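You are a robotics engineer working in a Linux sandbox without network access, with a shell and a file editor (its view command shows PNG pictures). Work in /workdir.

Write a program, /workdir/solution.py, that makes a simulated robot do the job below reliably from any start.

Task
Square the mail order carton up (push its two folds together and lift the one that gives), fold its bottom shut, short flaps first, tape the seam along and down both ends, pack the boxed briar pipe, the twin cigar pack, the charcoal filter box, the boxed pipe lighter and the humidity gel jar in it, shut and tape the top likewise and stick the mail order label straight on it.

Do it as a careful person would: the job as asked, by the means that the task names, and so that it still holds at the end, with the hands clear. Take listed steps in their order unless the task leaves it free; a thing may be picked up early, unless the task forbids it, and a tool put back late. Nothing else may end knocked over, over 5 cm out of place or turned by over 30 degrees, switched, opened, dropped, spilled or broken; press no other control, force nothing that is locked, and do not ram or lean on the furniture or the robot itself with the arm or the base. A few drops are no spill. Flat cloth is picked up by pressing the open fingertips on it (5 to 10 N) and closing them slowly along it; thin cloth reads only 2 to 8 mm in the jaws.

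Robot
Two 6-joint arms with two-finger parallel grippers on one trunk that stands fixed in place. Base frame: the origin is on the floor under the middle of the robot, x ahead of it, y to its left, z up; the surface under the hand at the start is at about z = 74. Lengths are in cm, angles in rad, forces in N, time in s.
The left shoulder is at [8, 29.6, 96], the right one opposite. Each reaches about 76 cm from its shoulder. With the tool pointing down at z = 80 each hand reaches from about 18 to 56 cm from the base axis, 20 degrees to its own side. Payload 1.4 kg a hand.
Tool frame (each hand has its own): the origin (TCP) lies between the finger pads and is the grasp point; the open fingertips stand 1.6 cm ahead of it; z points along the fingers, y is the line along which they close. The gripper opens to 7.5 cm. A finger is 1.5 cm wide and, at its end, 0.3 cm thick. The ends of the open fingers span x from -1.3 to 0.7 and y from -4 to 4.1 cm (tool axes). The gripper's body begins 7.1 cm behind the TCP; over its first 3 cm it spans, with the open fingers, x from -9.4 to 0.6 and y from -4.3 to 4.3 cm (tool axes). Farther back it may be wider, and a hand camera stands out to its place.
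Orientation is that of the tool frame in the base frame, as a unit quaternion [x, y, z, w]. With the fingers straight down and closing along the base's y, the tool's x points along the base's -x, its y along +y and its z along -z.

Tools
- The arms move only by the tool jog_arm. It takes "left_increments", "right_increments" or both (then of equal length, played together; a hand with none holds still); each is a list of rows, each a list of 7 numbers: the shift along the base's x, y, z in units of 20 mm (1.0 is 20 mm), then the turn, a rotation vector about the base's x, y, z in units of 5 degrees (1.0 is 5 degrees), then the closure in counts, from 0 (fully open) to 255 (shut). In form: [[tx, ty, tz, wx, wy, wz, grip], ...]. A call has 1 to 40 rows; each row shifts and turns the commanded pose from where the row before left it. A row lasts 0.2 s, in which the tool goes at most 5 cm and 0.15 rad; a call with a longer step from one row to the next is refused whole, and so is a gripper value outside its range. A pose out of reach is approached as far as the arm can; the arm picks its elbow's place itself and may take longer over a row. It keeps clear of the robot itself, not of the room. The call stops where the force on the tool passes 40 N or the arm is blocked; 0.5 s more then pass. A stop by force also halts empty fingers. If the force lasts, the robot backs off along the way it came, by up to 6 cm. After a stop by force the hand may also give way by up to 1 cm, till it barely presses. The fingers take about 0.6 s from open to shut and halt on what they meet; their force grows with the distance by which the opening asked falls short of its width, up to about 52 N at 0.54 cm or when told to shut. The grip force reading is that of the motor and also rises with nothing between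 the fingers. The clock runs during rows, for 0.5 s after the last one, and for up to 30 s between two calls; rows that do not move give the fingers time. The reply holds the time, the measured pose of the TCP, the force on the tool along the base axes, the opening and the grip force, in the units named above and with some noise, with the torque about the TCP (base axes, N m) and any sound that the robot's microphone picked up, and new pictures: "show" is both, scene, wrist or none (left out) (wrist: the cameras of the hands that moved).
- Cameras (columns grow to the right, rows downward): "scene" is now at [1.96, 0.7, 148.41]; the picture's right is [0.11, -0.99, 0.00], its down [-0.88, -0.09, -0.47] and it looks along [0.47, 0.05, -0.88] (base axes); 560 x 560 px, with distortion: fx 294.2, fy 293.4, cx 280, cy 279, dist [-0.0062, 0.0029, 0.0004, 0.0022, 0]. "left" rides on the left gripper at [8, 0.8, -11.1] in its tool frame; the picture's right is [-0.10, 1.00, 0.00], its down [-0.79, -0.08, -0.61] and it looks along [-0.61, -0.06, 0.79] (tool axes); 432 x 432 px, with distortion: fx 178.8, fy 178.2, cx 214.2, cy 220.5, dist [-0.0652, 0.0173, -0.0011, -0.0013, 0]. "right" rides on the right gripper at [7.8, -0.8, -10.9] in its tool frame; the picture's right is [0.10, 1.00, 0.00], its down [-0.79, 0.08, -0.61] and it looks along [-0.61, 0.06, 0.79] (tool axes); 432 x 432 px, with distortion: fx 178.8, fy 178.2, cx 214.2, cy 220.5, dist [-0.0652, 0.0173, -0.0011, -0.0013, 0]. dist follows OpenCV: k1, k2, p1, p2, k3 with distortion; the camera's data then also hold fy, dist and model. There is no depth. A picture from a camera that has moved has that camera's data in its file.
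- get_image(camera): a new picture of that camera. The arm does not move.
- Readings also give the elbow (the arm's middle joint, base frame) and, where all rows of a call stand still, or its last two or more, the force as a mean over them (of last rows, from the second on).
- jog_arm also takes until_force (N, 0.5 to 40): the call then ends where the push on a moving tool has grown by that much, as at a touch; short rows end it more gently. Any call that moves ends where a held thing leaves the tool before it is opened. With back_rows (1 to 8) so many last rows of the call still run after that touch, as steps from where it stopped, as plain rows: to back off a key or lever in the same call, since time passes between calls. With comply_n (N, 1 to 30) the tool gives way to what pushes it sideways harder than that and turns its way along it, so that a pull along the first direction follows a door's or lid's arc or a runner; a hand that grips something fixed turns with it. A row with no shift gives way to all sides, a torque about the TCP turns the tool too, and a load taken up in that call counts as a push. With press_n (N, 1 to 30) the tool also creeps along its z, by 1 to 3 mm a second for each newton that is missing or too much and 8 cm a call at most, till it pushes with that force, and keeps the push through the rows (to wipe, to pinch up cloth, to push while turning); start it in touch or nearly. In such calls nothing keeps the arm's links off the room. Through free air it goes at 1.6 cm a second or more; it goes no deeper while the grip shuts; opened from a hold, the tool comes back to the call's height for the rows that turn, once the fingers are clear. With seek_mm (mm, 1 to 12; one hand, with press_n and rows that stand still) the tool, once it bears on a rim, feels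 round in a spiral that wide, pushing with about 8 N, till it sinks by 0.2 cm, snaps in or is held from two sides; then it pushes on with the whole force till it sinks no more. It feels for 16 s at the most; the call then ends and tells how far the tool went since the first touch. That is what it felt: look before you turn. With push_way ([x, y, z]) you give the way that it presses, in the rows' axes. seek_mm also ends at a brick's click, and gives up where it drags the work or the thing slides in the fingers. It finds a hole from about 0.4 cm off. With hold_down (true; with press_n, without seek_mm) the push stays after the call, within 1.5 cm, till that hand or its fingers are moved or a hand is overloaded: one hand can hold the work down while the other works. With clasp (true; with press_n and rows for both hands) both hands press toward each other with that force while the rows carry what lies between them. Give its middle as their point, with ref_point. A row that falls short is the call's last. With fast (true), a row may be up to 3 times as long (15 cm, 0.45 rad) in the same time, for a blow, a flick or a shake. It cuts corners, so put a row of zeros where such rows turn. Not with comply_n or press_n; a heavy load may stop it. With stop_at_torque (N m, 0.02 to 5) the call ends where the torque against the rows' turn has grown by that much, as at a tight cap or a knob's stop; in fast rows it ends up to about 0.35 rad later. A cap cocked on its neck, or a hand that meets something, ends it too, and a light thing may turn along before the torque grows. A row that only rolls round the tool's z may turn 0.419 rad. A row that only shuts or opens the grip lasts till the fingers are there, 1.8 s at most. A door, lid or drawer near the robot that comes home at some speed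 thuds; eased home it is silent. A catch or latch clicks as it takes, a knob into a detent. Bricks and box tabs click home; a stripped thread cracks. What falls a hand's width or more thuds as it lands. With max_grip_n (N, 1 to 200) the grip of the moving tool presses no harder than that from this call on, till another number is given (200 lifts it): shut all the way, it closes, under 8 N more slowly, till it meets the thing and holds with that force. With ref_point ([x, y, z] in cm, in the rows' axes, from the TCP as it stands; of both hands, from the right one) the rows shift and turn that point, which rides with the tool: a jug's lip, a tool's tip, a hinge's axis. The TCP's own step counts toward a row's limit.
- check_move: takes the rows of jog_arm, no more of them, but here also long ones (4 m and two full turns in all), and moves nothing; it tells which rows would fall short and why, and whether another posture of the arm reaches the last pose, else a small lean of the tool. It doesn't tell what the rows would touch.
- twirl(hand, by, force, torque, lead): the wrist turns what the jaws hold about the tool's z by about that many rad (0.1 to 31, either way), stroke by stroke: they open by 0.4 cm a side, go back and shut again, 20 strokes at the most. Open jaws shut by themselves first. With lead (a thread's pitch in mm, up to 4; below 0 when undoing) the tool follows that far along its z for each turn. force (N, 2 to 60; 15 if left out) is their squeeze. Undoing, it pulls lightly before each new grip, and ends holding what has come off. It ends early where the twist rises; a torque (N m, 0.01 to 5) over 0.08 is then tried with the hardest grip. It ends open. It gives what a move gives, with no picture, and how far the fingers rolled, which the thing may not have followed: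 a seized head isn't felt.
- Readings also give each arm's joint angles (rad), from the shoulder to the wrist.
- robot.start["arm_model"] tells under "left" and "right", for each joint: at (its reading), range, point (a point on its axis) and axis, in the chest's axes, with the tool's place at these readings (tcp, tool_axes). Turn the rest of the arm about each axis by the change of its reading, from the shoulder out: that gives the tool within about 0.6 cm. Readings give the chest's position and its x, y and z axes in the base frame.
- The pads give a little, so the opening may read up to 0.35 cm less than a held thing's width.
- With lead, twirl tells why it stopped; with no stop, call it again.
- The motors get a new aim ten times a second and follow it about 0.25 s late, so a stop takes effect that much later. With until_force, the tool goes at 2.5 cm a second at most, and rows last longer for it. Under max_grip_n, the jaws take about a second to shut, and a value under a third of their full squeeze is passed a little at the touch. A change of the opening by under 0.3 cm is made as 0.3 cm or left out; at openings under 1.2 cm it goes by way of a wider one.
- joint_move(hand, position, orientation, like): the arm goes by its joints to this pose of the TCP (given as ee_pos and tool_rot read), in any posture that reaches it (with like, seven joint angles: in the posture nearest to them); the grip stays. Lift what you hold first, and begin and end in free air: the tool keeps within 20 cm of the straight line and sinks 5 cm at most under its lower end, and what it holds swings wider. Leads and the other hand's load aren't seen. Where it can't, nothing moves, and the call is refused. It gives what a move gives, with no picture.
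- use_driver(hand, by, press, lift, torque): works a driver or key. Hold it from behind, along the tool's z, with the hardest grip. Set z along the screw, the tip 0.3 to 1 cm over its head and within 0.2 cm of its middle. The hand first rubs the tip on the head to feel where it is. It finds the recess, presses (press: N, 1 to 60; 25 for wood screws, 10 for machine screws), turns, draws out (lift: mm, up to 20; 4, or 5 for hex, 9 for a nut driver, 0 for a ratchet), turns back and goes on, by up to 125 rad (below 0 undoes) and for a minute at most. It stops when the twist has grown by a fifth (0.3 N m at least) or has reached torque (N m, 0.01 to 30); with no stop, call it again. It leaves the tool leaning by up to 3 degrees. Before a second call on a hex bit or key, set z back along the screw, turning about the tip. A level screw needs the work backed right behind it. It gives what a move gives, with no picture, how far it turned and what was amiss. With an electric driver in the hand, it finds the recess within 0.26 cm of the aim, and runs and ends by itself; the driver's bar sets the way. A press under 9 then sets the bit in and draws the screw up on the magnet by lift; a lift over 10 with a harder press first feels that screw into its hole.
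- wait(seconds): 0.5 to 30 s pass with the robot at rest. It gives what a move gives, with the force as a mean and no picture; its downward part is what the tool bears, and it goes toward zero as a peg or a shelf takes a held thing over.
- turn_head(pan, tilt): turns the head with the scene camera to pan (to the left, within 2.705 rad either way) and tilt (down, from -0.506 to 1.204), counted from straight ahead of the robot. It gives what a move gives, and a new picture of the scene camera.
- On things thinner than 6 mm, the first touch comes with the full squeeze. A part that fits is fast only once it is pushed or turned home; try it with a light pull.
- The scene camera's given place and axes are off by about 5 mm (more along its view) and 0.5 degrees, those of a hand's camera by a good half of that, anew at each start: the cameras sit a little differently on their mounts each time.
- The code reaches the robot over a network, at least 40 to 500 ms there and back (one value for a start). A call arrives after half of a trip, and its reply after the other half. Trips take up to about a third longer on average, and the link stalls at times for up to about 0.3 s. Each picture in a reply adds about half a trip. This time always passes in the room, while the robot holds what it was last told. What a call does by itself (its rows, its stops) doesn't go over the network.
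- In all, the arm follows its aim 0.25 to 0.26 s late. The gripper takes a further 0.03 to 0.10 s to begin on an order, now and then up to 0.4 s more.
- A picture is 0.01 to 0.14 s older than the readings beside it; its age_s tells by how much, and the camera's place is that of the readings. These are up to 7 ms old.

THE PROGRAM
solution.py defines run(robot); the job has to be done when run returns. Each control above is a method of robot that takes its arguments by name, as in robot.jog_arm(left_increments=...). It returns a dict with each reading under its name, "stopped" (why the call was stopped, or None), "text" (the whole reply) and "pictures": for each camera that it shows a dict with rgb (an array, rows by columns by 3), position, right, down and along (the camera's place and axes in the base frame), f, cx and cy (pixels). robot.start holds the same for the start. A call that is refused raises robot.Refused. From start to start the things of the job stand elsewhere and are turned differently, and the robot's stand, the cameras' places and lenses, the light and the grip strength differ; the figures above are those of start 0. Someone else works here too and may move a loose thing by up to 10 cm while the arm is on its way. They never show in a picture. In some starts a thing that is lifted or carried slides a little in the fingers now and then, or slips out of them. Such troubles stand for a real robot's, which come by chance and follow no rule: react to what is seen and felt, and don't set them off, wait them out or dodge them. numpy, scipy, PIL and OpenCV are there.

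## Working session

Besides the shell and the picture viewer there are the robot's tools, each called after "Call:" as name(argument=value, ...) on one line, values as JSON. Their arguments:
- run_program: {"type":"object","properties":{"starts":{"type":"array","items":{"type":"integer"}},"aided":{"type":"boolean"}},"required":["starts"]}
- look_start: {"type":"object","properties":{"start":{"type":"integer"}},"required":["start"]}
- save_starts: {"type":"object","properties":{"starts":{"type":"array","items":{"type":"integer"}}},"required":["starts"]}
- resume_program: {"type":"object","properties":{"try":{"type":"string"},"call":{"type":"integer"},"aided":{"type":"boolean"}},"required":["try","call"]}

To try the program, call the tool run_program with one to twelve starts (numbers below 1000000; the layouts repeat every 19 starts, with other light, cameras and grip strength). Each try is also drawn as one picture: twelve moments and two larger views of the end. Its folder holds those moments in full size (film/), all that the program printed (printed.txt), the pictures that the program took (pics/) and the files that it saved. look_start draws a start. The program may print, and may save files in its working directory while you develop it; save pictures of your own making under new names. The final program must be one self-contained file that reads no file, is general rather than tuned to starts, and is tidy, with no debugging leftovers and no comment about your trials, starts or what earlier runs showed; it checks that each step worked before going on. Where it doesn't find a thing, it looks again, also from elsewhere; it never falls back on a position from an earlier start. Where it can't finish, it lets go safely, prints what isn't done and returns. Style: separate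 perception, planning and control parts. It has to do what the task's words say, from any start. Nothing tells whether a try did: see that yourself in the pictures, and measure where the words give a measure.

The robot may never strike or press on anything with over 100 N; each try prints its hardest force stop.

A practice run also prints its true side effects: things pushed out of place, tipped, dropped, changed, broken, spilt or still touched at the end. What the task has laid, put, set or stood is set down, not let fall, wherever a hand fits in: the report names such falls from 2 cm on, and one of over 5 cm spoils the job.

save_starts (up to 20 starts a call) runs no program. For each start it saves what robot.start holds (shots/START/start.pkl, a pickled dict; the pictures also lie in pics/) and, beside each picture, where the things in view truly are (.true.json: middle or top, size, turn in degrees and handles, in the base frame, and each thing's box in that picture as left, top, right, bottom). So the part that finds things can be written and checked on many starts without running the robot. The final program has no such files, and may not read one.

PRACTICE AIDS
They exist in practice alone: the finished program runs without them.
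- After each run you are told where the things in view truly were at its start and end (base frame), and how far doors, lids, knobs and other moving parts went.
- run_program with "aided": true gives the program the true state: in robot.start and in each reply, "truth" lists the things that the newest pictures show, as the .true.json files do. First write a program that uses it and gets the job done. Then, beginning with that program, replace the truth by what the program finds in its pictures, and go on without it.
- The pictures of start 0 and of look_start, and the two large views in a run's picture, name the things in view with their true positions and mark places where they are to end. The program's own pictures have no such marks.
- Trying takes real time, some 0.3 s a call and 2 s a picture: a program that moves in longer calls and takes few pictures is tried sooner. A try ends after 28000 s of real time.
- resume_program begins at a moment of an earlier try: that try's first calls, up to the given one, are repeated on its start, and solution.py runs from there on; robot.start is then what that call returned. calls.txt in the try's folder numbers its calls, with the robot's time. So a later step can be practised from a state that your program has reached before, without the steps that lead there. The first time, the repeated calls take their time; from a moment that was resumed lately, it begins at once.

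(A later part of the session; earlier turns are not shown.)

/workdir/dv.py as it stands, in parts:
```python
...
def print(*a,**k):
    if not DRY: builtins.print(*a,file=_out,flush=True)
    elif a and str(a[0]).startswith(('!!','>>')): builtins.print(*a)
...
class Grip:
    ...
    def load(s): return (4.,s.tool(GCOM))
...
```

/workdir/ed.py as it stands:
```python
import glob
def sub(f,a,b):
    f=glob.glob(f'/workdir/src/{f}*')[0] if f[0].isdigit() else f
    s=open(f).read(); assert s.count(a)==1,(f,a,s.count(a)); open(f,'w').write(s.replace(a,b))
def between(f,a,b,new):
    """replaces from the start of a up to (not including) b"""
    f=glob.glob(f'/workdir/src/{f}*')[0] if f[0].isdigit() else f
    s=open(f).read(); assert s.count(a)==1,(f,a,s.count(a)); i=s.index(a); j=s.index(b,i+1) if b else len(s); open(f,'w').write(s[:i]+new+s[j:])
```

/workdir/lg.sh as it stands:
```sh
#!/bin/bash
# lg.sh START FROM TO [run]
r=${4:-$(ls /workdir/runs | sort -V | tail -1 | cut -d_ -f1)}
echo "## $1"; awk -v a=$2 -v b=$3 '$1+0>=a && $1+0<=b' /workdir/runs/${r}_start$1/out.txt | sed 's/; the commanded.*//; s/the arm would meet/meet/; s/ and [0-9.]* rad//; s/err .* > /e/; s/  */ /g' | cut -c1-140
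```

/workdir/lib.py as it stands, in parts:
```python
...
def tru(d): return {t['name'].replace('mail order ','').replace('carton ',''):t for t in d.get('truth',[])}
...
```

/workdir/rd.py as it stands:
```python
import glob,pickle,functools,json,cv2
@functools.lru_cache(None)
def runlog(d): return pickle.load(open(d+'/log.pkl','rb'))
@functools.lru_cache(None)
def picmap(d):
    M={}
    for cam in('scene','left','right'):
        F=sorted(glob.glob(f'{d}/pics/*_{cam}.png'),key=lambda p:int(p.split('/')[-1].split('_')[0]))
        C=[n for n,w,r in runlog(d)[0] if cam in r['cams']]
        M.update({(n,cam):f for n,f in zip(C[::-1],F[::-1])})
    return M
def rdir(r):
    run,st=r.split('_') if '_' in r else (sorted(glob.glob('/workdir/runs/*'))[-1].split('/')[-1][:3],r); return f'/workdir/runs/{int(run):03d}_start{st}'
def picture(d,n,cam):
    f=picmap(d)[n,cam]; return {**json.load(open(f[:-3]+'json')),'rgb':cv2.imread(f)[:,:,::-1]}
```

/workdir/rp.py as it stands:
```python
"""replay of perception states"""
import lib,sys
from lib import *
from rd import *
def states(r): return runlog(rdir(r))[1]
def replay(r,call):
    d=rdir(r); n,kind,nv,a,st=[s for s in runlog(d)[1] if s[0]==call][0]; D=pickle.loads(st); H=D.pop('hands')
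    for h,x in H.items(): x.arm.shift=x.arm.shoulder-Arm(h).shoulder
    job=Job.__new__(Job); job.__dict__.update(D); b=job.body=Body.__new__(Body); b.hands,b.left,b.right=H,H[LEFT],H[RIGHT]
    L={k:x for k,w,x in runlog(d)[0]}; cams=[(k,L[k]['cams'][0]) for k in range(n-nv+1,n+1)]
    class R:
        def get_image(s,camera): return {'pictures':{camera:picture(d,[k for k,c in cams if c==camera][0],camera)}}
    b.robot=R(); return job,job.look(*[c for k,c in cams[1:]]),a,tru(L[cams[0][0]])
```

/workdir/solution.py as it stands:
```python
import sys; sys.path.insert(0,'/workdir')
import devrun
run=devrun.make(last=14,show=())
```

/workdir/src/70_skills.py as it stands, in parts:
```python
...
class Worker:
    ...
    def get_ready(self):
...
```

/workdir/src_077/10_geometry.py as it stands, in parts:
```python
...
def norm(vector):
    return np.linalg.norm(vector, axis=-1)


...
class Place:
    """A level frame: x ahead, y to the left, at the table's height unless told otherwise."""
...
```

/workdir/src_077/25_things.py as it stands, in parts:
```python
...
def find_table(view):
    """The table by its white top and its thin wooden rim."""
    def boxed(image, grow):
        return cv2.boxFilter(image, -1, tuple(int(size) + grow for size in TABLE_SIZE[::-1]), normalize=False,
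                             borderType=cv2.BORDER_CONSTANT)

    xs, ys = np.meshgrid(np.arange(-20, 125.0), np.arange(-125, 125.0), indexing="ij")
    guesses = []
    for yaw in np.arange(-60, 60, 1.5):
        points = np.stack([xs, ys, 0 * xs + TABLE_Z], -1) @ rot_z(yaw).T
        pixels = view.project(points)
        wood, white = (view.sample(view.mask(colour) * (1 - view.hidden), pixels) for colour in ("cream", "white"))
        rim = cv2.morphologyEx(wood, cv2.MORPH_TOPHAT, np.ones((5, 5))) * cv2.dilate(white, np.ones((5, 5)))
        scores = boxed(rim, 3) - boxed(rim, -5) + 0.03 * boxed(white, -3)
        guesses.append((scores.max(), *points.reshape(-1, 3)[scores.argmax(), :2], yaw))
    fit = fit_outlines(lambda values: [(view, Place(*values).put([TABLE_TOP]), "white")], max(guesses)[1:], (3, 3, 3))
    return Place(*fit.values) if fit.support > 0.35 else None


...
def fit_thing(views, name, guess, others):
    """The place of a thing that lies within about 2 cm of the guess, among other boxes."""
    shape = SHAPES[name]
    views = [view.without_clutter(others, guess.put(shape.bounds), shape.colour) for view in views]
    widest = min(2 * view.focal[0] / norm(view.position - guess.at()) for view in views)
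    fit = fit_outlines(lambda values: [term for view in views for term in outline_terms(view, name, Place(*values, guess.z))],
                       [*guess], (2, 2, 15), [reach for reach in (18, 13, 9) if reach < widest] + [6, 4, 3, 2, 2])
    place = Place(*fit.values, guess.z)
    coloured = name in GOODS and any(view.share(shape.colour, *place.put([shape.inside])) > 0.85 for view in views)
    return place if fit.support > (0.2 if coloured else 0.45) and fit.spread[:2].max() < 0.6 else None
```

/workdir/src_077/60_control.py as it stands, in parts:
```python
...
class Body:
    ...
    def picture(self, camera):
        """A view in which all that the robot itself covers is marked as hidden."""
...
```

View /workdir/v/a.png

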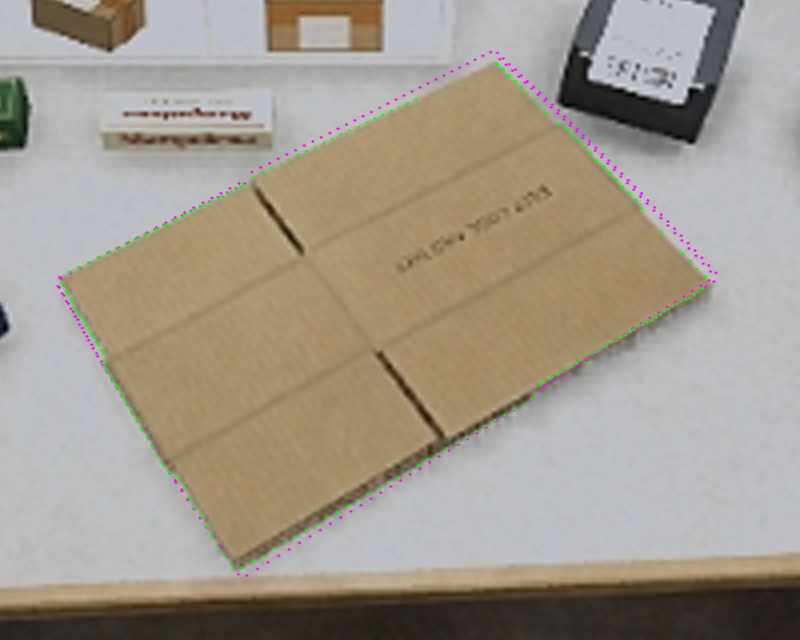

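```bash
cd /workdir && export OMP_NUM_THREADS=1; cat > e.py <<'EOF'
from ed import *
sub('25','''coloured = name in GOODS and any''','''coloured = name in (FLAT, *GOODS) and any''')
sub('25','''"white")], max(guesses)[1:], (3, 3, 3))
    return Place(*fit.values) if''','''"white")], (*max(guesses)[1:], TABLE_Z), (3, 3, 3, 1))
    return Place(*fit.values[:3]) if''')
EOF
python3 e.py; cat > tready.py <<'EOF'
from rp import *
from multiprocessing import Pool
WP=pickle.load(open('worlds.pkl','rb'))
def one(r):
    d=rdir(r); L=runlog(d)[0]; k=int(r.split('_')[1]); sup=[]
    class R:
        i=0; start=L[0][2]; Refused=KeyError
        def nxt(s,cam):
            while L[s.i][2]['cams']!=cam or r=='077_25' and 18<L[s.i][0]<27: s.i+=1
            n,_,x=L[s.i]; s.i+=1; s.T=tru(x) or s.T; return {**x,'text':'','pictures':{c:picture(d,n,c) for c in cam}}
        def jog_arm(s,**k): return s.nxt([])
        def turn_head(s,**k): return s.nxt(['scene'])
        def get_image(s,camera): return s.nxt([camera])
    def f2(*a,**k): r=fo(*a,**k); len(r.values)>3 and sup.append(r.support); return r
    lib.fit_outlines=f2
    rb=R(); j=Job(rb); j.get_ready(); w=j.world
    return f'{r} {np.array(sup)} table{np.array([*w.table])-WP[k%19][0]} {w.errors["scene"]} '+' '.join('%.1f'%norm(w.places[n].at()-Place(*p).at()) for n,p in WP[k%19][1].items() if n in w.places)
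fo=lib.fit_outlines
with Pool(2) as P: print('\n'.join(P.map(one,sys.argv[1:])))
EOF
python3 tready.py 077_25 077_27 077_21 077_22
```

```text
077_25 [0.62 0.58 0.35 0.82 0.88] table[ 0.11  0.42 -0.04] [ 0.45 -0.32 -0.25  1.09  0.15 -0.13] 0.1 0.1 0.2 0.3 0.3 0.4 3.1 0.1 0.1
077_27 [0.82 0.69 0.8  0.85 0.82] table[-0.09  1.15  0.05] [-0.17  0.03  0.52 -0.07 -0.24 -0.25] 0.1 0.1 0.1 0.1 0.2 0.2 0.1 0.2 0.2
077_21 [0.84 0.67 0.73 0.83 0.85] table[-0.48  0.42  0.41] [ 0.11  0.12 -0.32  0.05  0.05  0.18] 0.3 0.4 0.3 0.2 0.7 0.2 0.1 1.5 0.2
077_22 [0.72 0.6  0.47 0.75 0.72] table[-0.28  0.57 -0.4 ] [ 0.12  0.1   0.71 -0.13 -0.02  0.56] 0.3 0.6 0.6 0.1 0.2 0.2 0.2 1.5 0.2
```

```bash
cd /workdir && ./lg.sh 27 19 125 | grep -E "plan|CONF|SURV|PRINT|w[0-9]"| cut -c1-110 | tail -42; ./lg.sh 27 343 430 | cut -c1-120
```

```text
19 plan stage76 l 0.0 0 0 0 0
22 CONFIRM gel jar 1 (42.0,18.9,-9.0) gel(-0.1,-0.2,0.0)
25 stage76/pick156 L(-0.4,0.1,-0.4)w4.84 
32 set_down305/put177 L(-0.0,-0.1,-0.3)w6.93 
35 plan stage76 l 0.0 0 0 0 180
38 CONFIRM cigar pack 1 (57.0,33.4,-65.3) cig(-0.3,0.1,-1.3)
41 stage76/pick156 L(-0.2,0.0,-0.3)w4.29 
48 set_down305/put177 L(-0.3,0.1,-0.4)w6.40 
51 plan draw_neare82 l 0.1 35 90
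54 CONFIRM pipe box 1 (67.6,20.2,72.0) pip(0.1,-0.4,2.0)
59 plan stage76 l 0.2 0 0 10 180
62 CONFIRM pipe box 1 (61.1,23.0,65.3) pip(-0.3,-0.3,-0.7)
65 stage76/pick156 L(0.0,-0.1,-0.2)w4.91 
73 set_down305/put177 L(0.1,0.2,0.0)w7.48 
76 plan stage70 r 1.0 -42 0 -18 0
79 CONFIRM filter box 1 (67.3,-2.2,43.6) fil(0.3,0.3,-0.4)
82 stage70/pick156 R(0.0,0.2,-0.1)w4.95 
90 set_down305/put177 R(0.1,0.0,0.1)w7.48 
92 plan stage76 l 1.1 -30 0 -10 0
95 CONFIRM filter box 1 (36.5,-9.1,48.6) fil(0.5,0.7,-0.4)
98 stage76/pick156 L(0.0,0.1,-0.0)w4.51 
105 set_down305/put177 L(-0.5,-0.4,-0.5)w7.17 
108 plan bring_to_o92 l 0.0 0 15 0 0
109 plan bring_to_o92 r 0.0 0 15 0 0
113 CONFIRM flat carton 1 (42.6,-0.3,-11.9) 
118 plan crack_fold123 l 0.0 0 0 45 0
119 plan crack_fold123 r 0.0 0 0 35 0
123 CONFIRM flat carton 1 (45.5,7.1,-10.4) 
## 27
343 SEE 1 (37.8,4.9,-7.4) s91 [-1 -1 -1 -1] e(-0.1,-0.1,0.0)0.1
343 ===== 9 pack the filter box
343 plan stage76 l 0.1 -30 0 0 0
346 CONFIRM filter box 1 (63.6,23.7,0.7) fil(-0.1,0.0,-0.3)
347 stage76/pick154 L(0.0,0.3,0.1) 
348 stage76/pick155 L(-0.1,0.1,-0.3) 
349 stage76/pick156 L(-0.1,0.1,-0.3)w4.40 
350 stage76/pick162 L(-0.1,0.1,-0.5) 
352 set_down305/put171 L(0.2,0.2,0.1) 
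353 set_down305/put172 L(-0.2,0.1,-0.2) 
354 set_down305/put173 L(-0.2,0.0,-0.4) 
355 set_down305/put176 
356 set_down305/put177 L(-0.3,0.1,-0.6)w6.49 
357 set_down305/put178 L(-0.2,0.1,-0.5) 
359 SURVEY missing [] fil(-1.3,1.2,-3.0)
359 plan pack364 l 0.1 -10 0 0 0
362 CONFIRM filter box 1 (56.2,25.2,0.1) fil(1.2,1.2,0.1)
362 plan pack364 l 0.1 -10 0 0 0
365 CONFIRM filter box 1 (56.3,25.1,-1.2) fil(1.3,1.1,-1.2)
366 pack364/pick154 L(0.2,0.1,2.5) 
367 pack364/pick155 L(0.1,0.0,2.4) 
368 pack364/pick156 L(0.3,-0.3,2.3)w5.41 
368 PRINT Trouble: the filter box is not in the fingers.
369 attempt35/let_go230 L(0.2,0.2,0.3)w3.83 
370 attempt35/back_off239 L(0.3,0.4,0.3)w6.31 
371 attempt35/back_off241 L(-0.3,0.4,-1.0) 
373 SEE 1 (37.8,4.9,-7.4) s91 [-1 -1 -1 -1] e(-0.0,-0.1,0.0)0.1
373 plan lies_insid50 l 0.1 20 -90
378 SURVEY missing [] fil(-1.2,1.1,2.3)
378 plan pack364 l 0.1 -10 0 0 0
381 CONFIRM filter box 1 (53.4,23.7,-4.3) fil(-1.2,1.2,-0.3)
382 pack364/pick154 L(0.2,0.0,2.4) 
383 pack364/pick155 L(0.3,0.0,2.4) 
384 pack364/pick156 L(0.9,-0.4,2.4)w5.21 
385 pack364/pick162 L(-0.0,0.1,-0.7)w2.82 
385 plan pack365 l 0.0 -20 0 0 0
387 SEE 1 (37.8,4.9,-7.4) s91 [-1 -1 -1 -1] e(-0.1,-0.1,0.0)0.2
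387 PRINT Trouble: the filter box has left the fingers.
388 attempt35/let_go230 
389 attempt35/back_off241 L(0.0,0.0,-0.1) 
391 SEE 1 (37.8,4.9,-7.4) s91 [-1 -1 -1 -1] e(-0.0,-0.1,0.0)0.1
391 plan lies_insid50 l 0.1 20 -90
396 SURVEY missing [] fil(-1.1,1.1,1.9)
396 plan pack364 l 0.1 -10 0 0 0
399 CONFIRM filter box 1 (54.1,23.4,-4.2) fil(-1.2,1.2,-0.2)
400 pack364/pick154 L(0.5,-0.1,2.5) 
401 pack364/pick155 L(0.6,-0.2,2.4) 
402 pack364/pick156 L(1.1,-0.5,2.4)w5.37 
403 pack364/pick162 L(-0.2,0.0,-0.9)w3.98 
403 plan pack365 l 0.0 -20 0 0 0
405 SEE 1 (37.8,4.9,-7.4) s91 [-1 -1 -1 -1] e(-0.1,-0.1,0.0)0.2
405 PRINT Trouble: the filter box has left the fingers.
406 attempt35/let_go230 
407 attempt35/back_off241 L(-0.1,-0.1,-0.0) 
409 SEE 1 (37.8,4.9,-7.4) s91 [-1 -1 -1 -1] e(-0.0,-0.1,0.0)0.1
409 plan lies_insid50 l 0.1 20 -90
414 SURVEY missing [] fil(1.3,1.0,-1.3)
414 plan pack364 l 0.4 -20 0 0 0
417 CONFIRM filter box 0 (57.5,22.9,-4.3) fil(1.3,1.0,-1.3)
419 SURVEY missing [] fil(1.3,0.9,-2.4)
419 plan pack364 l 0.4 -20 0 0 0
422 CONFIRM filter box 1 (57.6,23.0,-3.0) fil(1.4,1.1,-0.0)
423 pack364/pick154 L(1.6,-0.1,1.7) 
424 pack364/pick155 L(1.6,-0.2,1.1) 
425 pack364/pick156 L(-0.2,-0.0,-0.6)w0.07 
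425 PRINT Trouble: the filter box is not in the fingers.
426 attempt35/let_go230 R(-0.3,-0.0,0.1) 
427 attempt35/back_off241 L(-0.5,0.1,-1.1) 
428 END TROUBLE the filter box is not in the fingers
429 
```

```bash
cd /workdir && ls && wc -l src/*.py && cat mk.sh && cat ed.py
```

```text
__pycache__
body.pkl
calq.pkl
cam.py
dev.py
devrun.py
dry.py
dry.txt
dv.py
e.py
ed.py
end.sh
fitgun.py
fitk.py
from.sh
hand.py
idf.py
idf2.py
idf3.py
kin.py
kv.py
lay.py
lg.sh
lib.py
m.py
mk.sh
mont.py
o.sh
ov.py
pics
pr.sh
probe.pkl
rd.py
rp.py
runs
s10.py
s11.py
s12.py
s13.py
s14.py
s2.py
s3.py
s4.py
s5.py
s6.py
s7.py
s8.py
s9.py
scenes.pkl
search1.py
shots
solution.py
src
src_069
src_072
src_077
start0
t.py
t1.py
t2.py
t3.py
t4.py
t5.py
t6.py
t7.py
t8.py
t9.py
tc.py
tc2.py
tc3.pkl
tc3.py
tcal.py
tch.py
tconf.py
tcost.py
tdraw.py
tdry.py
tf.py
tfind.py
tg.py
tg2.py
tgap.py
tlay.py
tmv.py
tp.py
tp.sh
tplan.py
tq.py
tready.py
tshot.py
tstage.py
tsurv.py
tv.py
tw.py
twhy.py
v
worlds.pkl
wr.pkl
wr.py
   156 src/10_geometry.py
   168 src/15_arm.py
   244 src/20_vision.py
   180 src/25_things.py
    76 src/30_calibration.py
   169 src/35_world.py
   195 src/40_planning.py
   330 src/45_gestures.py
   244 src/50_layout.py
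   226 src/60_control.py
   242 src/70_skills.py
   423 src/80_job.py
  2653 total
#!/bin/bash
printf "import sys; sys.path.insert(0,'/workdir')\nimport devrun\nrun=devrun.make($1)\n" > /workdir/solution.py
import glob
def sub(f,a,b):
    f=glob.glob(f'/workdir/src/{f}*')[0] if f[0].isdigit() else f
    s=open(f).read(); assert s.count(a)==1,(f,a,s.count(a)); open(f,'w').write(s.replace(a,b))
def between(f,a,b,new):
    """replaces from the start of a up to (not including) b"""
    f=glob.glob(f'/workdir/src/{f}*')[0] if f[0].isdigit() else f
    s=open(f).read(); assert s.count(a)==1,(f,a,s.count(a)); i=s.index(a); j=s.index(b,i+1) if b else len(s); open(f,'w').write(s[:i]+new+s[j:])
```

```bash
cd /workdir && cat src/80_job.py
```

```text
# ======================================================================================
# The job
# ======================================================================================

class Job(Worker):
    def __init__(self, robot):
        super().__init__(robot)
        self.layout = self.gun_rest = self.label_style = None
        self.used = set()

    def steps(self):
        """The job's parts, each with the steps that it takes."""
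        step = functools.partial
        folds = self.fold_left_flap, self.fold_right_flap, self.fold_near_flap, self.fold_far_flap
        return {"look round": [self.get_ready], "make room": [self.lay_out, *[self.make_room] * 2],
                "square the carton up": [self.bring_to_opening, self.square_up],
                "fold the bottom shut": [step(fold, BOTTOM) for fold in (self.stand_up, *folds)],
                "tape the bottom": [step(self.tape, BOTTOM)],
                "turn the carton over": [self.lay_down, step(self.stand_up, TOP)],
                **{f"pack the {name}": [step(self.pack, name)] for name in SLOTS},
                "fold the top shut": [step(fold, TOP) for fold in folds], "tape the top": [step(self.tape, TOP)],
                "stick the label on": [self.peel_label, self.stick_label], "put the tape gun back": [self.return_gun]}

    def attempt(self, step):
        """Tries a step up to four times; after trouble it lets go and looks what is where."""
        self.doubts.clear()
        for tries_left in (3, 2, 1, 0):
            self.chosen.clear()
            try:
                return step()
            except Trouble as trouble:
                print(f"Trouble: {trouble}.")
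                self.doubts.update(self.chosen.values())
                self.let_go()
                if not tries_left:
                    raise
                self.take_stock()

    def take_stock(self):
        if self.world.carton:
            self.find_carton(loose=1 if self.world.carton.shear > 80 else 10)
        for name in [name for name in SHAPES if name not in {LEAFLET, *self.world.places, *self.used}]:
            if name in GOODS and self.world.carton and self.lies_inside(name):
                self.used.add(name)
            else:
                self.find(name)

    def lies_inside(self, name):
        return any(shows_inside(view, name, self.world.carton) for view in self.look_from_above(self.rim()))

    def note(self, **changes):
        self.world.carton = self.world.carton.but(**changes)

    def lay_out(self):
        self.layout, self.gun_rest = Layout(self.world, self.arms), self.world.places[GUN]

    def make_room(self):
        for name in sorted(GOODS, key=lambda name: norm(self.world.places[name].at() - self.arms[LEFT].shoulder)):
            if not (self.layout.is_aside(name) and self.layout.is_handy(name)):
                self.stage(name)

    def stage(self, name):
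        """Brings a good into the left hand's reach, and then to a better spot."""
        for _ in range(4):
            if self.layout.is_in_reach(name):
                break
            plan = self.layout.plan_handover(name)
            if plan:
                self.shift(name, *plan)
                self.park(*SIDE)
                break
            self.draw_nearer(name)
        plan = self.layout.plan_staging(name)
        if plan:
            self.shift(name, *plan)
            self.park(*SIDE)
            self.find(name)

    def draw_nearer(self, name):
        gesture, toward = self.layout.plan_rake(name)
        way, = self.approach(name, lambda: replace(self.world.places[name], yaw=toward.yaw), gesture)
        self.body.move(**{gesture.hand: way["enter"]}, speed=6)
        self.body.settle(gesture.hand)
        self.body.move(**{gesture.hand: way["draw"] + way["leave"]}, speed=5)
        self.park(*SIDE)
        self.find(name)

    def bring_to_opening(self):
        place = self.layout.opening
        if not self.world.places[FLAT].is_near(place, 2.5, 6):
            self.drag_to(FLAT, lambda: self.world.places[FLAT], place)
            self.world.places[FLAT] = place
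            self.park(*SIDE)
            self.find(FLAT)
            expect(self.world.places[FLAT].is_near(place, 2.5, 6), "the flat carton is not in its place")

    def finger_span(self):
        return norm(self.body.left.pose().point - self.body.right.pose().point)

    def square_up(self):
        if self.world.carton and self.world.carton.shear < 8:
            self.world.places[FLAT], self.world.carton = self.world.carton.place, None
        if self.world.carton:
            left, right = self.approach(CARTON, lambda: self.world.carton.place, *(
                push_fold(hand, round(self.world.carton.shear)).only("enter", "land", "open") for hand in SIDE))
            self.body.move(left["enter"] + left["land"], right["enter"] + right["land"], speed=5)
        else:
            self.bring_to_opening()
            left, right = self.crack_folds()
            self.world.carton = Carton(left.place, lying=True, shear=20)
            self.used.add(FLAT)
        self.guesses = [self.world.carton.but(shear=OPENED_SHEAR)]
        self.body.move(left["crack"][-1:] + left["open"], right["crack"][-1:] + right["open"], speed=7, hold=10)
        self.body.move(left["leave"], right["leave"], speed=6)
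        self.note(shear=OPENED_SHEAR)
        self.guesses = [self.world.carton.but(shear=20)]
        self.find_carton(loose=15)
        expect(self.world.carton.shear > 38, "the carton has not opened")

    def crack_folds(self):
        """Pushes the folds together, harder each time, until the right one gives and rises."""
        left, right = self.approach(FLAT, lambda: self.world.places[FLAT], *(
            push_fold(hand).only("enter", "land", "brace", "open") for hand in SIDE))
        self.body.move(left["enter"], right["enter"], speed=5)
        self.body.settle(*SIDE)
        self.body.move(left["land"], right["land"], speed=5)
        del self.world.places[FLAT]
        for push_left, push_right, hold in zip(left["push"], right["push"], itertools.count(4, 6)):
            self.expect_folds_held()
            self.body.move(left["brace"] + [push_left], right["brace"] + [push_right], hold=hold)
            self.expect_folds_held()
            self.body.move(left["crack"], right["crack"], speed=6, hold=2)
            if self.finger_span() < LENGTH + WIDTH - 1.7:
                return left, right
        self.body.move(left["land"][::-1], right["land"][::-1], speed=5)
        raise Trouble("the folds did not give")

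    def expect_folds_held(self):
        expect(self.finger_span() > LENGTH + WIDTH - 3, "the fingers have slid over the folds")

    def stand_up(self, end):
        """Swings the lying carton up by a flap."""
        carton, target, hand = self.world.carton, self.layout.setting[end], self.body.right
        if not carton.lying:
            return
        start, = self.approach(CARTON, lambda: flap_lift(self.world.carton)[1], self.layout.lift_to_setting(carton, end))
        self.body.move(right=start["enter"], speed=6)
        self.body.move(right=start["hook"], speed=4, hold=3)
        self.body.move(right=start["raise"], speed=6, hold=3)
        expect(0.1 < hand.width < 1, "the flap is not in the fingers")
        parts = np.linspace(0, 1, len(start["swing"]))
        ways = [start.at(start.place.toward(target.sub(flap_lift(carton)[2]), part)) for part in parts]
        middle = carton.under(target).place
        hand.cargo = Cargo.of([], ways[-1]["set"][-1], CARTON_WEIGHT, middle.at(up=carton.height - WALL / 2))
        self.guesses = [carton.but(place=middle, lying=lying) for lying in (False, True)]
        self.body.move(right=[way["swing"][k] for k, way in enumerate(ways)], speed=8)
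        hand.cargo = Cargo()
        self.body.move(right=ways[-1]["set"], speed=5)
        for _ in range(3):
            leaning = hand.miss @ target.axes[0]
            if abs(leaning) > 0.35:
                self.body.move(right=hand.aim.moved(2.5 * leaning * target.axes[0]), speed=5)
                middle = middle.sub(2.5 * leaning)
        self.note(place=middle, lying=False)
        self.guesses, self.pinched[RIGHT] = [], hold_far_flap().way(start.style, self.rim())
        self.release(RIGHT)
        self.find_carton(loose=8 if end == BOTTOM else 1)

    def glide(self, hand, place):
        """Draws the carton to another place by the flap that a hand holds."""
        way = self.pinched[hand]
        rim = replace(place, z=way.place.z)
        aims = way.gliding("rest", rim)
        self.body.move(**{hand: [aim.but(force=2.5 * Z) for aim in aims] + aims[-1:]}, speed=6)
        self.world.carton, self.pinched[hand] = self.world.carton.under(place), way.at(rim)

    def push_against_hold(self, hand, aims, **options):
        """Moves a hand, while the other one, which holds the carton, takes up its push."""
        holder = self.other(hand)
        self.body.move(**{hand: aims, holder.name: [holder.aim.but(force=holder.aim.force * Z - aim.force * (0.8, 0.8, 0))
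                                                    for aim in aims]}, **options)

    def push_flap(self, gesture):
        """Goes on as the flap gives, and pushes harder where it rubs."""
        hand, holder = self.body.hands[gesture.hand], self.other(gesture.hand)
        way, = self.approach(CARTON, self.rim, gesture)
        self.body.move(**{hand.name: way["enter"]}, speed=7)
        for aim in way["fold"]:
            for more in (0, 3, 6):
                self.push_against_hold(hand.name, [aim.but(force=aim.force + more * unit(aim.force))], speed=5)
                lag = (holder.miss * (1, 1, 0) - hand.miss) @ unit(aim.force)
                if lag < 1.2:
                    break
            if lag > 3:
                break
        self.push_against_hold(hand.name, way["leave"] if lag < 3 else way["leave"][-1:])
        expect(lag < 2, "a flap did not fold")

    def pinch_far_flap(self, place):
        """Takes such a hold that the carton can be drawn to a place."""
        costs = hold_far_flap().only("rest").rate(self.arms[RIGHT], replace(place, z=self.rim().z), self.world.obstacles())
        self.pinch(hold_far_flap().only("enter", costs=costs))

    def move_open_carton(self, place):
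        if not self.world.carton.place.is_near(place, 5, 20):
            self.pinch_far_flap(place)
            self.guesses = [self.world.carton]
            self.glide(RIGHT, place)
            self.release(RIGHT)
            self.find_carton()

    def fold_left_flap(self, end):
        """The first flap also holds the walls square."""
        place = self.layout.folding[end]
        self.pinch_far_flap(place)
        self.guesses = [self.world.carton]
        self.push_flap(fold_short_flap(LEFT, DEEPEST_FOLD[end], min(self.world.carton.shear, 90)))
        self.note(shear=88, upper=(0, 0, 0, SPRING_BACK * DEEPEST_FOLD[end]))
        self.glide(RIGHT, place)
        expect(self.see_carton(), "the carton is not square")

    def hold_near_flap(self):
        return self.pinch(pinch_near_flap(max(round(self.world.carton.upper[0]), 0)))

    def fold_right_flap(self, end):
        self.hold_near_flap()
        self.release(RIGHT)
        self.push_flap(fold_short_flap(RIGHT, DEEPEST_FOLD[end]))
        self.note(upper=(0, SPRING_BACK * DEEPEST_FOLD[end]) * 2)

    def fold_near_flap(self, end):
        """The right hand holds the short flaps down until the near flap lies over them."""
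        pinch = self.hold_near_flap()
        bridge, = self.approach(CARTON, self.rim, bridge_short_flaps())
        self.body.move(right=bridge["enter"] + bridge["press"], speed=5)
        self.body.move(pinch["half"], speed=5)
        folded = norm(self.body.left.miss) < 2.5
        self.body.move(right=bridge["leave"], speed=8)
        expect(folded, f"the near {end} flap did not fold")
        self.body.move(pinch["fold"], speed=5)
        self.note(upper=(50, 86, 0, 86))

    def fold_far_flap(self, end):
        self.body.move(self.hold_near_flap()["fold"][-1], speed=5)
        self.push_flap(draw_far_flap())
        self.note(upper=AJAR)
        self.park(RIGHT)
        self.bring_to_taping(end)
        expect(min(self.world.carton.upper) > 25, "the long flaps are not folded")

    def bring_to_taping(self, end):
        carton, place = self.world.carton, self.layout.taping[end].sub(*PRESSING_OFFSET[end])
        if LEFT in self.pinched or carton.upper[0] < 60 and not carton.place.is_near(place, 3.5, 7):
            self.body.move(self.hold_near_flap()["rest"], speed=5)
            self.glide(LEFT, place)
            self.release(LEFT)
            self.find_carton()
        elif carton.upper[0] >= 60 and not carton.place.is_near(self.layout.taping[end], 3.5, 7):
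            self.slide(self.layout.taping[end])

    def slide(self, place):
        """Takes the shut carton to another place."""
        self.drag_to(CARTON, self.rim, self.world.carton.but(place=place).rim)
        self.guesses = [self.world.carton]
        self.note(place=place)
        self.find_carton()

    def fetch_gun(self):
        self.find(GUN)
        if self.rate(take_gun(True), self.world.places[GUN], GUN).min() > 0.6:
            plan = self.layout.plan_gun_turn()
            if plan:
                self.shift(GUN, *plan)
        self.pick(GUN, take_gun(True))

    def hold_shut(self):
        press, = self.approach(CARTON, self.rim, beside_tape_gun(press_long_flaps(), self.arms, self.rim()))
        self.body.move(press["enter"], speed=6)
        for aim in press["press"]:
            self.body.move(aim, speed=3)
            if self.body.left.miss[2] > 1.2:
                self.body.move([aim.moved(slide * press.place.axes[1]) for slide in (2.5, -2.5, 0)], speed=4)
        expect(abs(self.body.left.miss[2]) < 1.5, "the long flaps are not held shut")
        self.note(upper=CLOSED)
        return press

    def roll_tape(self, way, *parts):
        """Runs the gun on. Tape has to be heard coming off the roll."""
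        rips = self.body.heard.count("rip")
        for part in parts:
            self.body.move(right=way[part], speed=4)
        expect(self.body.heard.count("rip") > rips, "the tape does not stick")

    def is_tape_cut(self):
        return "rip" not in self.body.heard.split("snap")[-1]

    def set_down(self, hand, spot=None):
        """Tape that still ties the gun to the carton is first torn, by rolling it backward down the wall."""
        if not self.is_tape_cut():
            with contextlib.suppress(Trouble):
                way, = self.approach(CARTON, self.rim, run_tape().only("enter"))
                self.body.move(right=(way["enter"] + way["first wall"][:-1])[::-1], speed=4)
            self.body.heard = ""
        super().set_down(hand, spot)

    def mount_edge(self, way):
        """Sets the roller on the top just past the wall, which it has felt; farther in if it slides off."""
        wall = way.place.sub(left=max(self.body.right.miss @ way.place.axes[1] - 0.4, 0))
        for inward in (0, 1.5, 3):
            self.body.move(right=way.at(wall)["first edge"] + way.at(wall.sub(left=inward))["landing"], speed=4)
            if self.body.right.miss[2] > -1.4:
                break

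    def tape(self, end):
        self.bring_to_taping(end)
        self.fetch_gun()
        press = self.hold_shut()
        way, = self.approach(CARTON, self.rim, run_tape().only("enter"))
        self.roll_tape(way, "enter", "first wall")
        self.body.heard = self.body.heard[self.body.heard.rfind("rip"):]
        self.mount_edge(way)
        self.roll_tape(way, "first half")
        self.body.move(press["leave"])
        steady, = self.approach(CARTON, self.rim, beside_tape_gun(steady_carton(), self.arms, self.rim()))
        way = way.at(self.rim())
        self.roll_tape(way, "second half")
        self.body.move(steady["press"], speed=5)
        self.body.move(right=way["second edge"], speed=4)
        rips = self.body.heard.count("rip")
        self.body.move(right=way["second wall"] + way["cut"] + way["leave"], speed=4)
        in_one_piece = self.body.heard.split("snap")[0].count("rip") > rips and self.is_tape_cut()
        self.body.move(steady["leave"])
        self.park(LEFT)
        self.set_down(RIGHT)
        self.find_carton()
        expect(in_one_piece and min(self.world.carton.upper) > 75 and shows_tape(*self.look(), self.rim()),
               f"the {end} is not taped from end to end")

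    def lay_down(self):
        """Lets the carton swing onto its side."""
        if self.world.carton.lying:
            return
        place = self.layout.lying
        left, right = self.approach(CARTON, lambda: self.world.carton.place, *(
            tongs(hand).only("enter", costs=tongs(hand).only("lower").rate(self.arms[hand], place)) for hand in SIDE))
        self.body.move(left["enter"] + left["lift"], right["enter"] + right["lift"], speed=6)
        left, right = left.at(place), right.at(place)
        self.guesses, self.world.carton = [self.world.carton], Carton(place, lying=True, lower=CLOSED)
        self.body.move(left["lower"], right["lower"], speed=6)
        self.body.move(left["leave"], right["leave"], speed=6)
        self.find_carton()
        expect(self.world.carton.lying, "the carton does not lie on its side")

    def pack(self, name):
        if name in self.used:
            return
        if not self.layout.is_in_reach(name):
            self.move_open_carton(self.layout.folding[TOP])
        if not self.layout.is_handy(name):
            self.stage(name)
        self.move_open_carton(self.layout.setting[TOP])
        gesture, turns = packing_grasp(name, self.arms[LEFT], self.world.carton)
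        style = self.pick(name, gesture)
        way, = self.approach(CARTON, lambda: self.world.carton.place.sub(*SLOTS[name]).sub(yaw=turns[style]),
                             gesture.in_style(style).only("carry"))
        self.put(LEFT, way["set"])
        expect(any(shows_inside(view, name, self.world.carton) for view in self.look(LEFT)), f"the {name} is not seen in the carton")
        self.used.add(name)
        self.find_carton()

    def label_spot(self):
        return self.rim().sub(*LABEL_SPOT)

    def label_supply(self):
        return self.world.places[FEEDER].sub(up=FEEDER_HEIGHT)

    def peel_label(self):
        if self.label_style is not None and not shows_label(*self.look(), self.label_supply()):
            return
        self.find(FEEDER)
        peeling = carry_label().only("enter", "peel")
        place = self.layout.plan_labelling(peeling.rate(self.arms[RIGHT], self.label_supply(), self.world.obstacles((FEEDER,))))
        if not place.is_near(self.world.carton.place, 1, 3):
            self.slide(place)
        way, = self.approach(FEEDER, self.label_supply, peeling.only(costs=self.rate(carry_label().only("lay", "rub"), self.label_spot())))
        self.body.move(right=way["enter"], speed=5)
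        self.body.settle(RIGHT)
        self.body.grip(RIGHT)
        self.label_style = way.style
        self.body.move(right=way["peel"], speed=4)
        expect(not shows_label(self.look(RIGHT)[1], way.place), "the label is still on the feeder")

    def stick_label(self):
        if not fit_label(*self.look(), self.label_spot()):
            way, = self.approach(CARTON, self.label_spot, carry_label().in_style(self.label_style).only("lay"))
            self.body.move(right=way["lay"], speed=4)
            self.body.settle(RIGHT)
            for aim in way["pin"]:
                self.body.move(right=aim, speed=3, hold=1)
            self.body.move(right=way["rub"] + way["leave"], speed=5)
            self.find_carton()
        label = fit_label(*self.look(), self.label_spot())
        expect(label and label.is_near(self.label_spot(), 4, 10), "the label is not straight on the carton")

    def return_gun(self):
        self.find(GUN)
        if not self.world.places[GUN].is_near(self.gun_rest, 3, 20):
            self.shift(GUN, take_gun(False).only(costs=self.rate(take_gun(False), self.gun_rest, GUN)), self.gun_rest)
        self.park(*SIDE)


def run(robot):
    job = Job(robot)
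    parts = job.steps()
    for done, steps in enumerate(parts.values()):
        try:
            for step in steps:
                job.attempt(step)
        except (Trouble, robot.Refused) as trouble:
            print(f"Stopped: {trouble}. Not done: {'; '.join(list(parts)[done:])}.")
            return
    print("The carton is packed, taped and labelled.")
```

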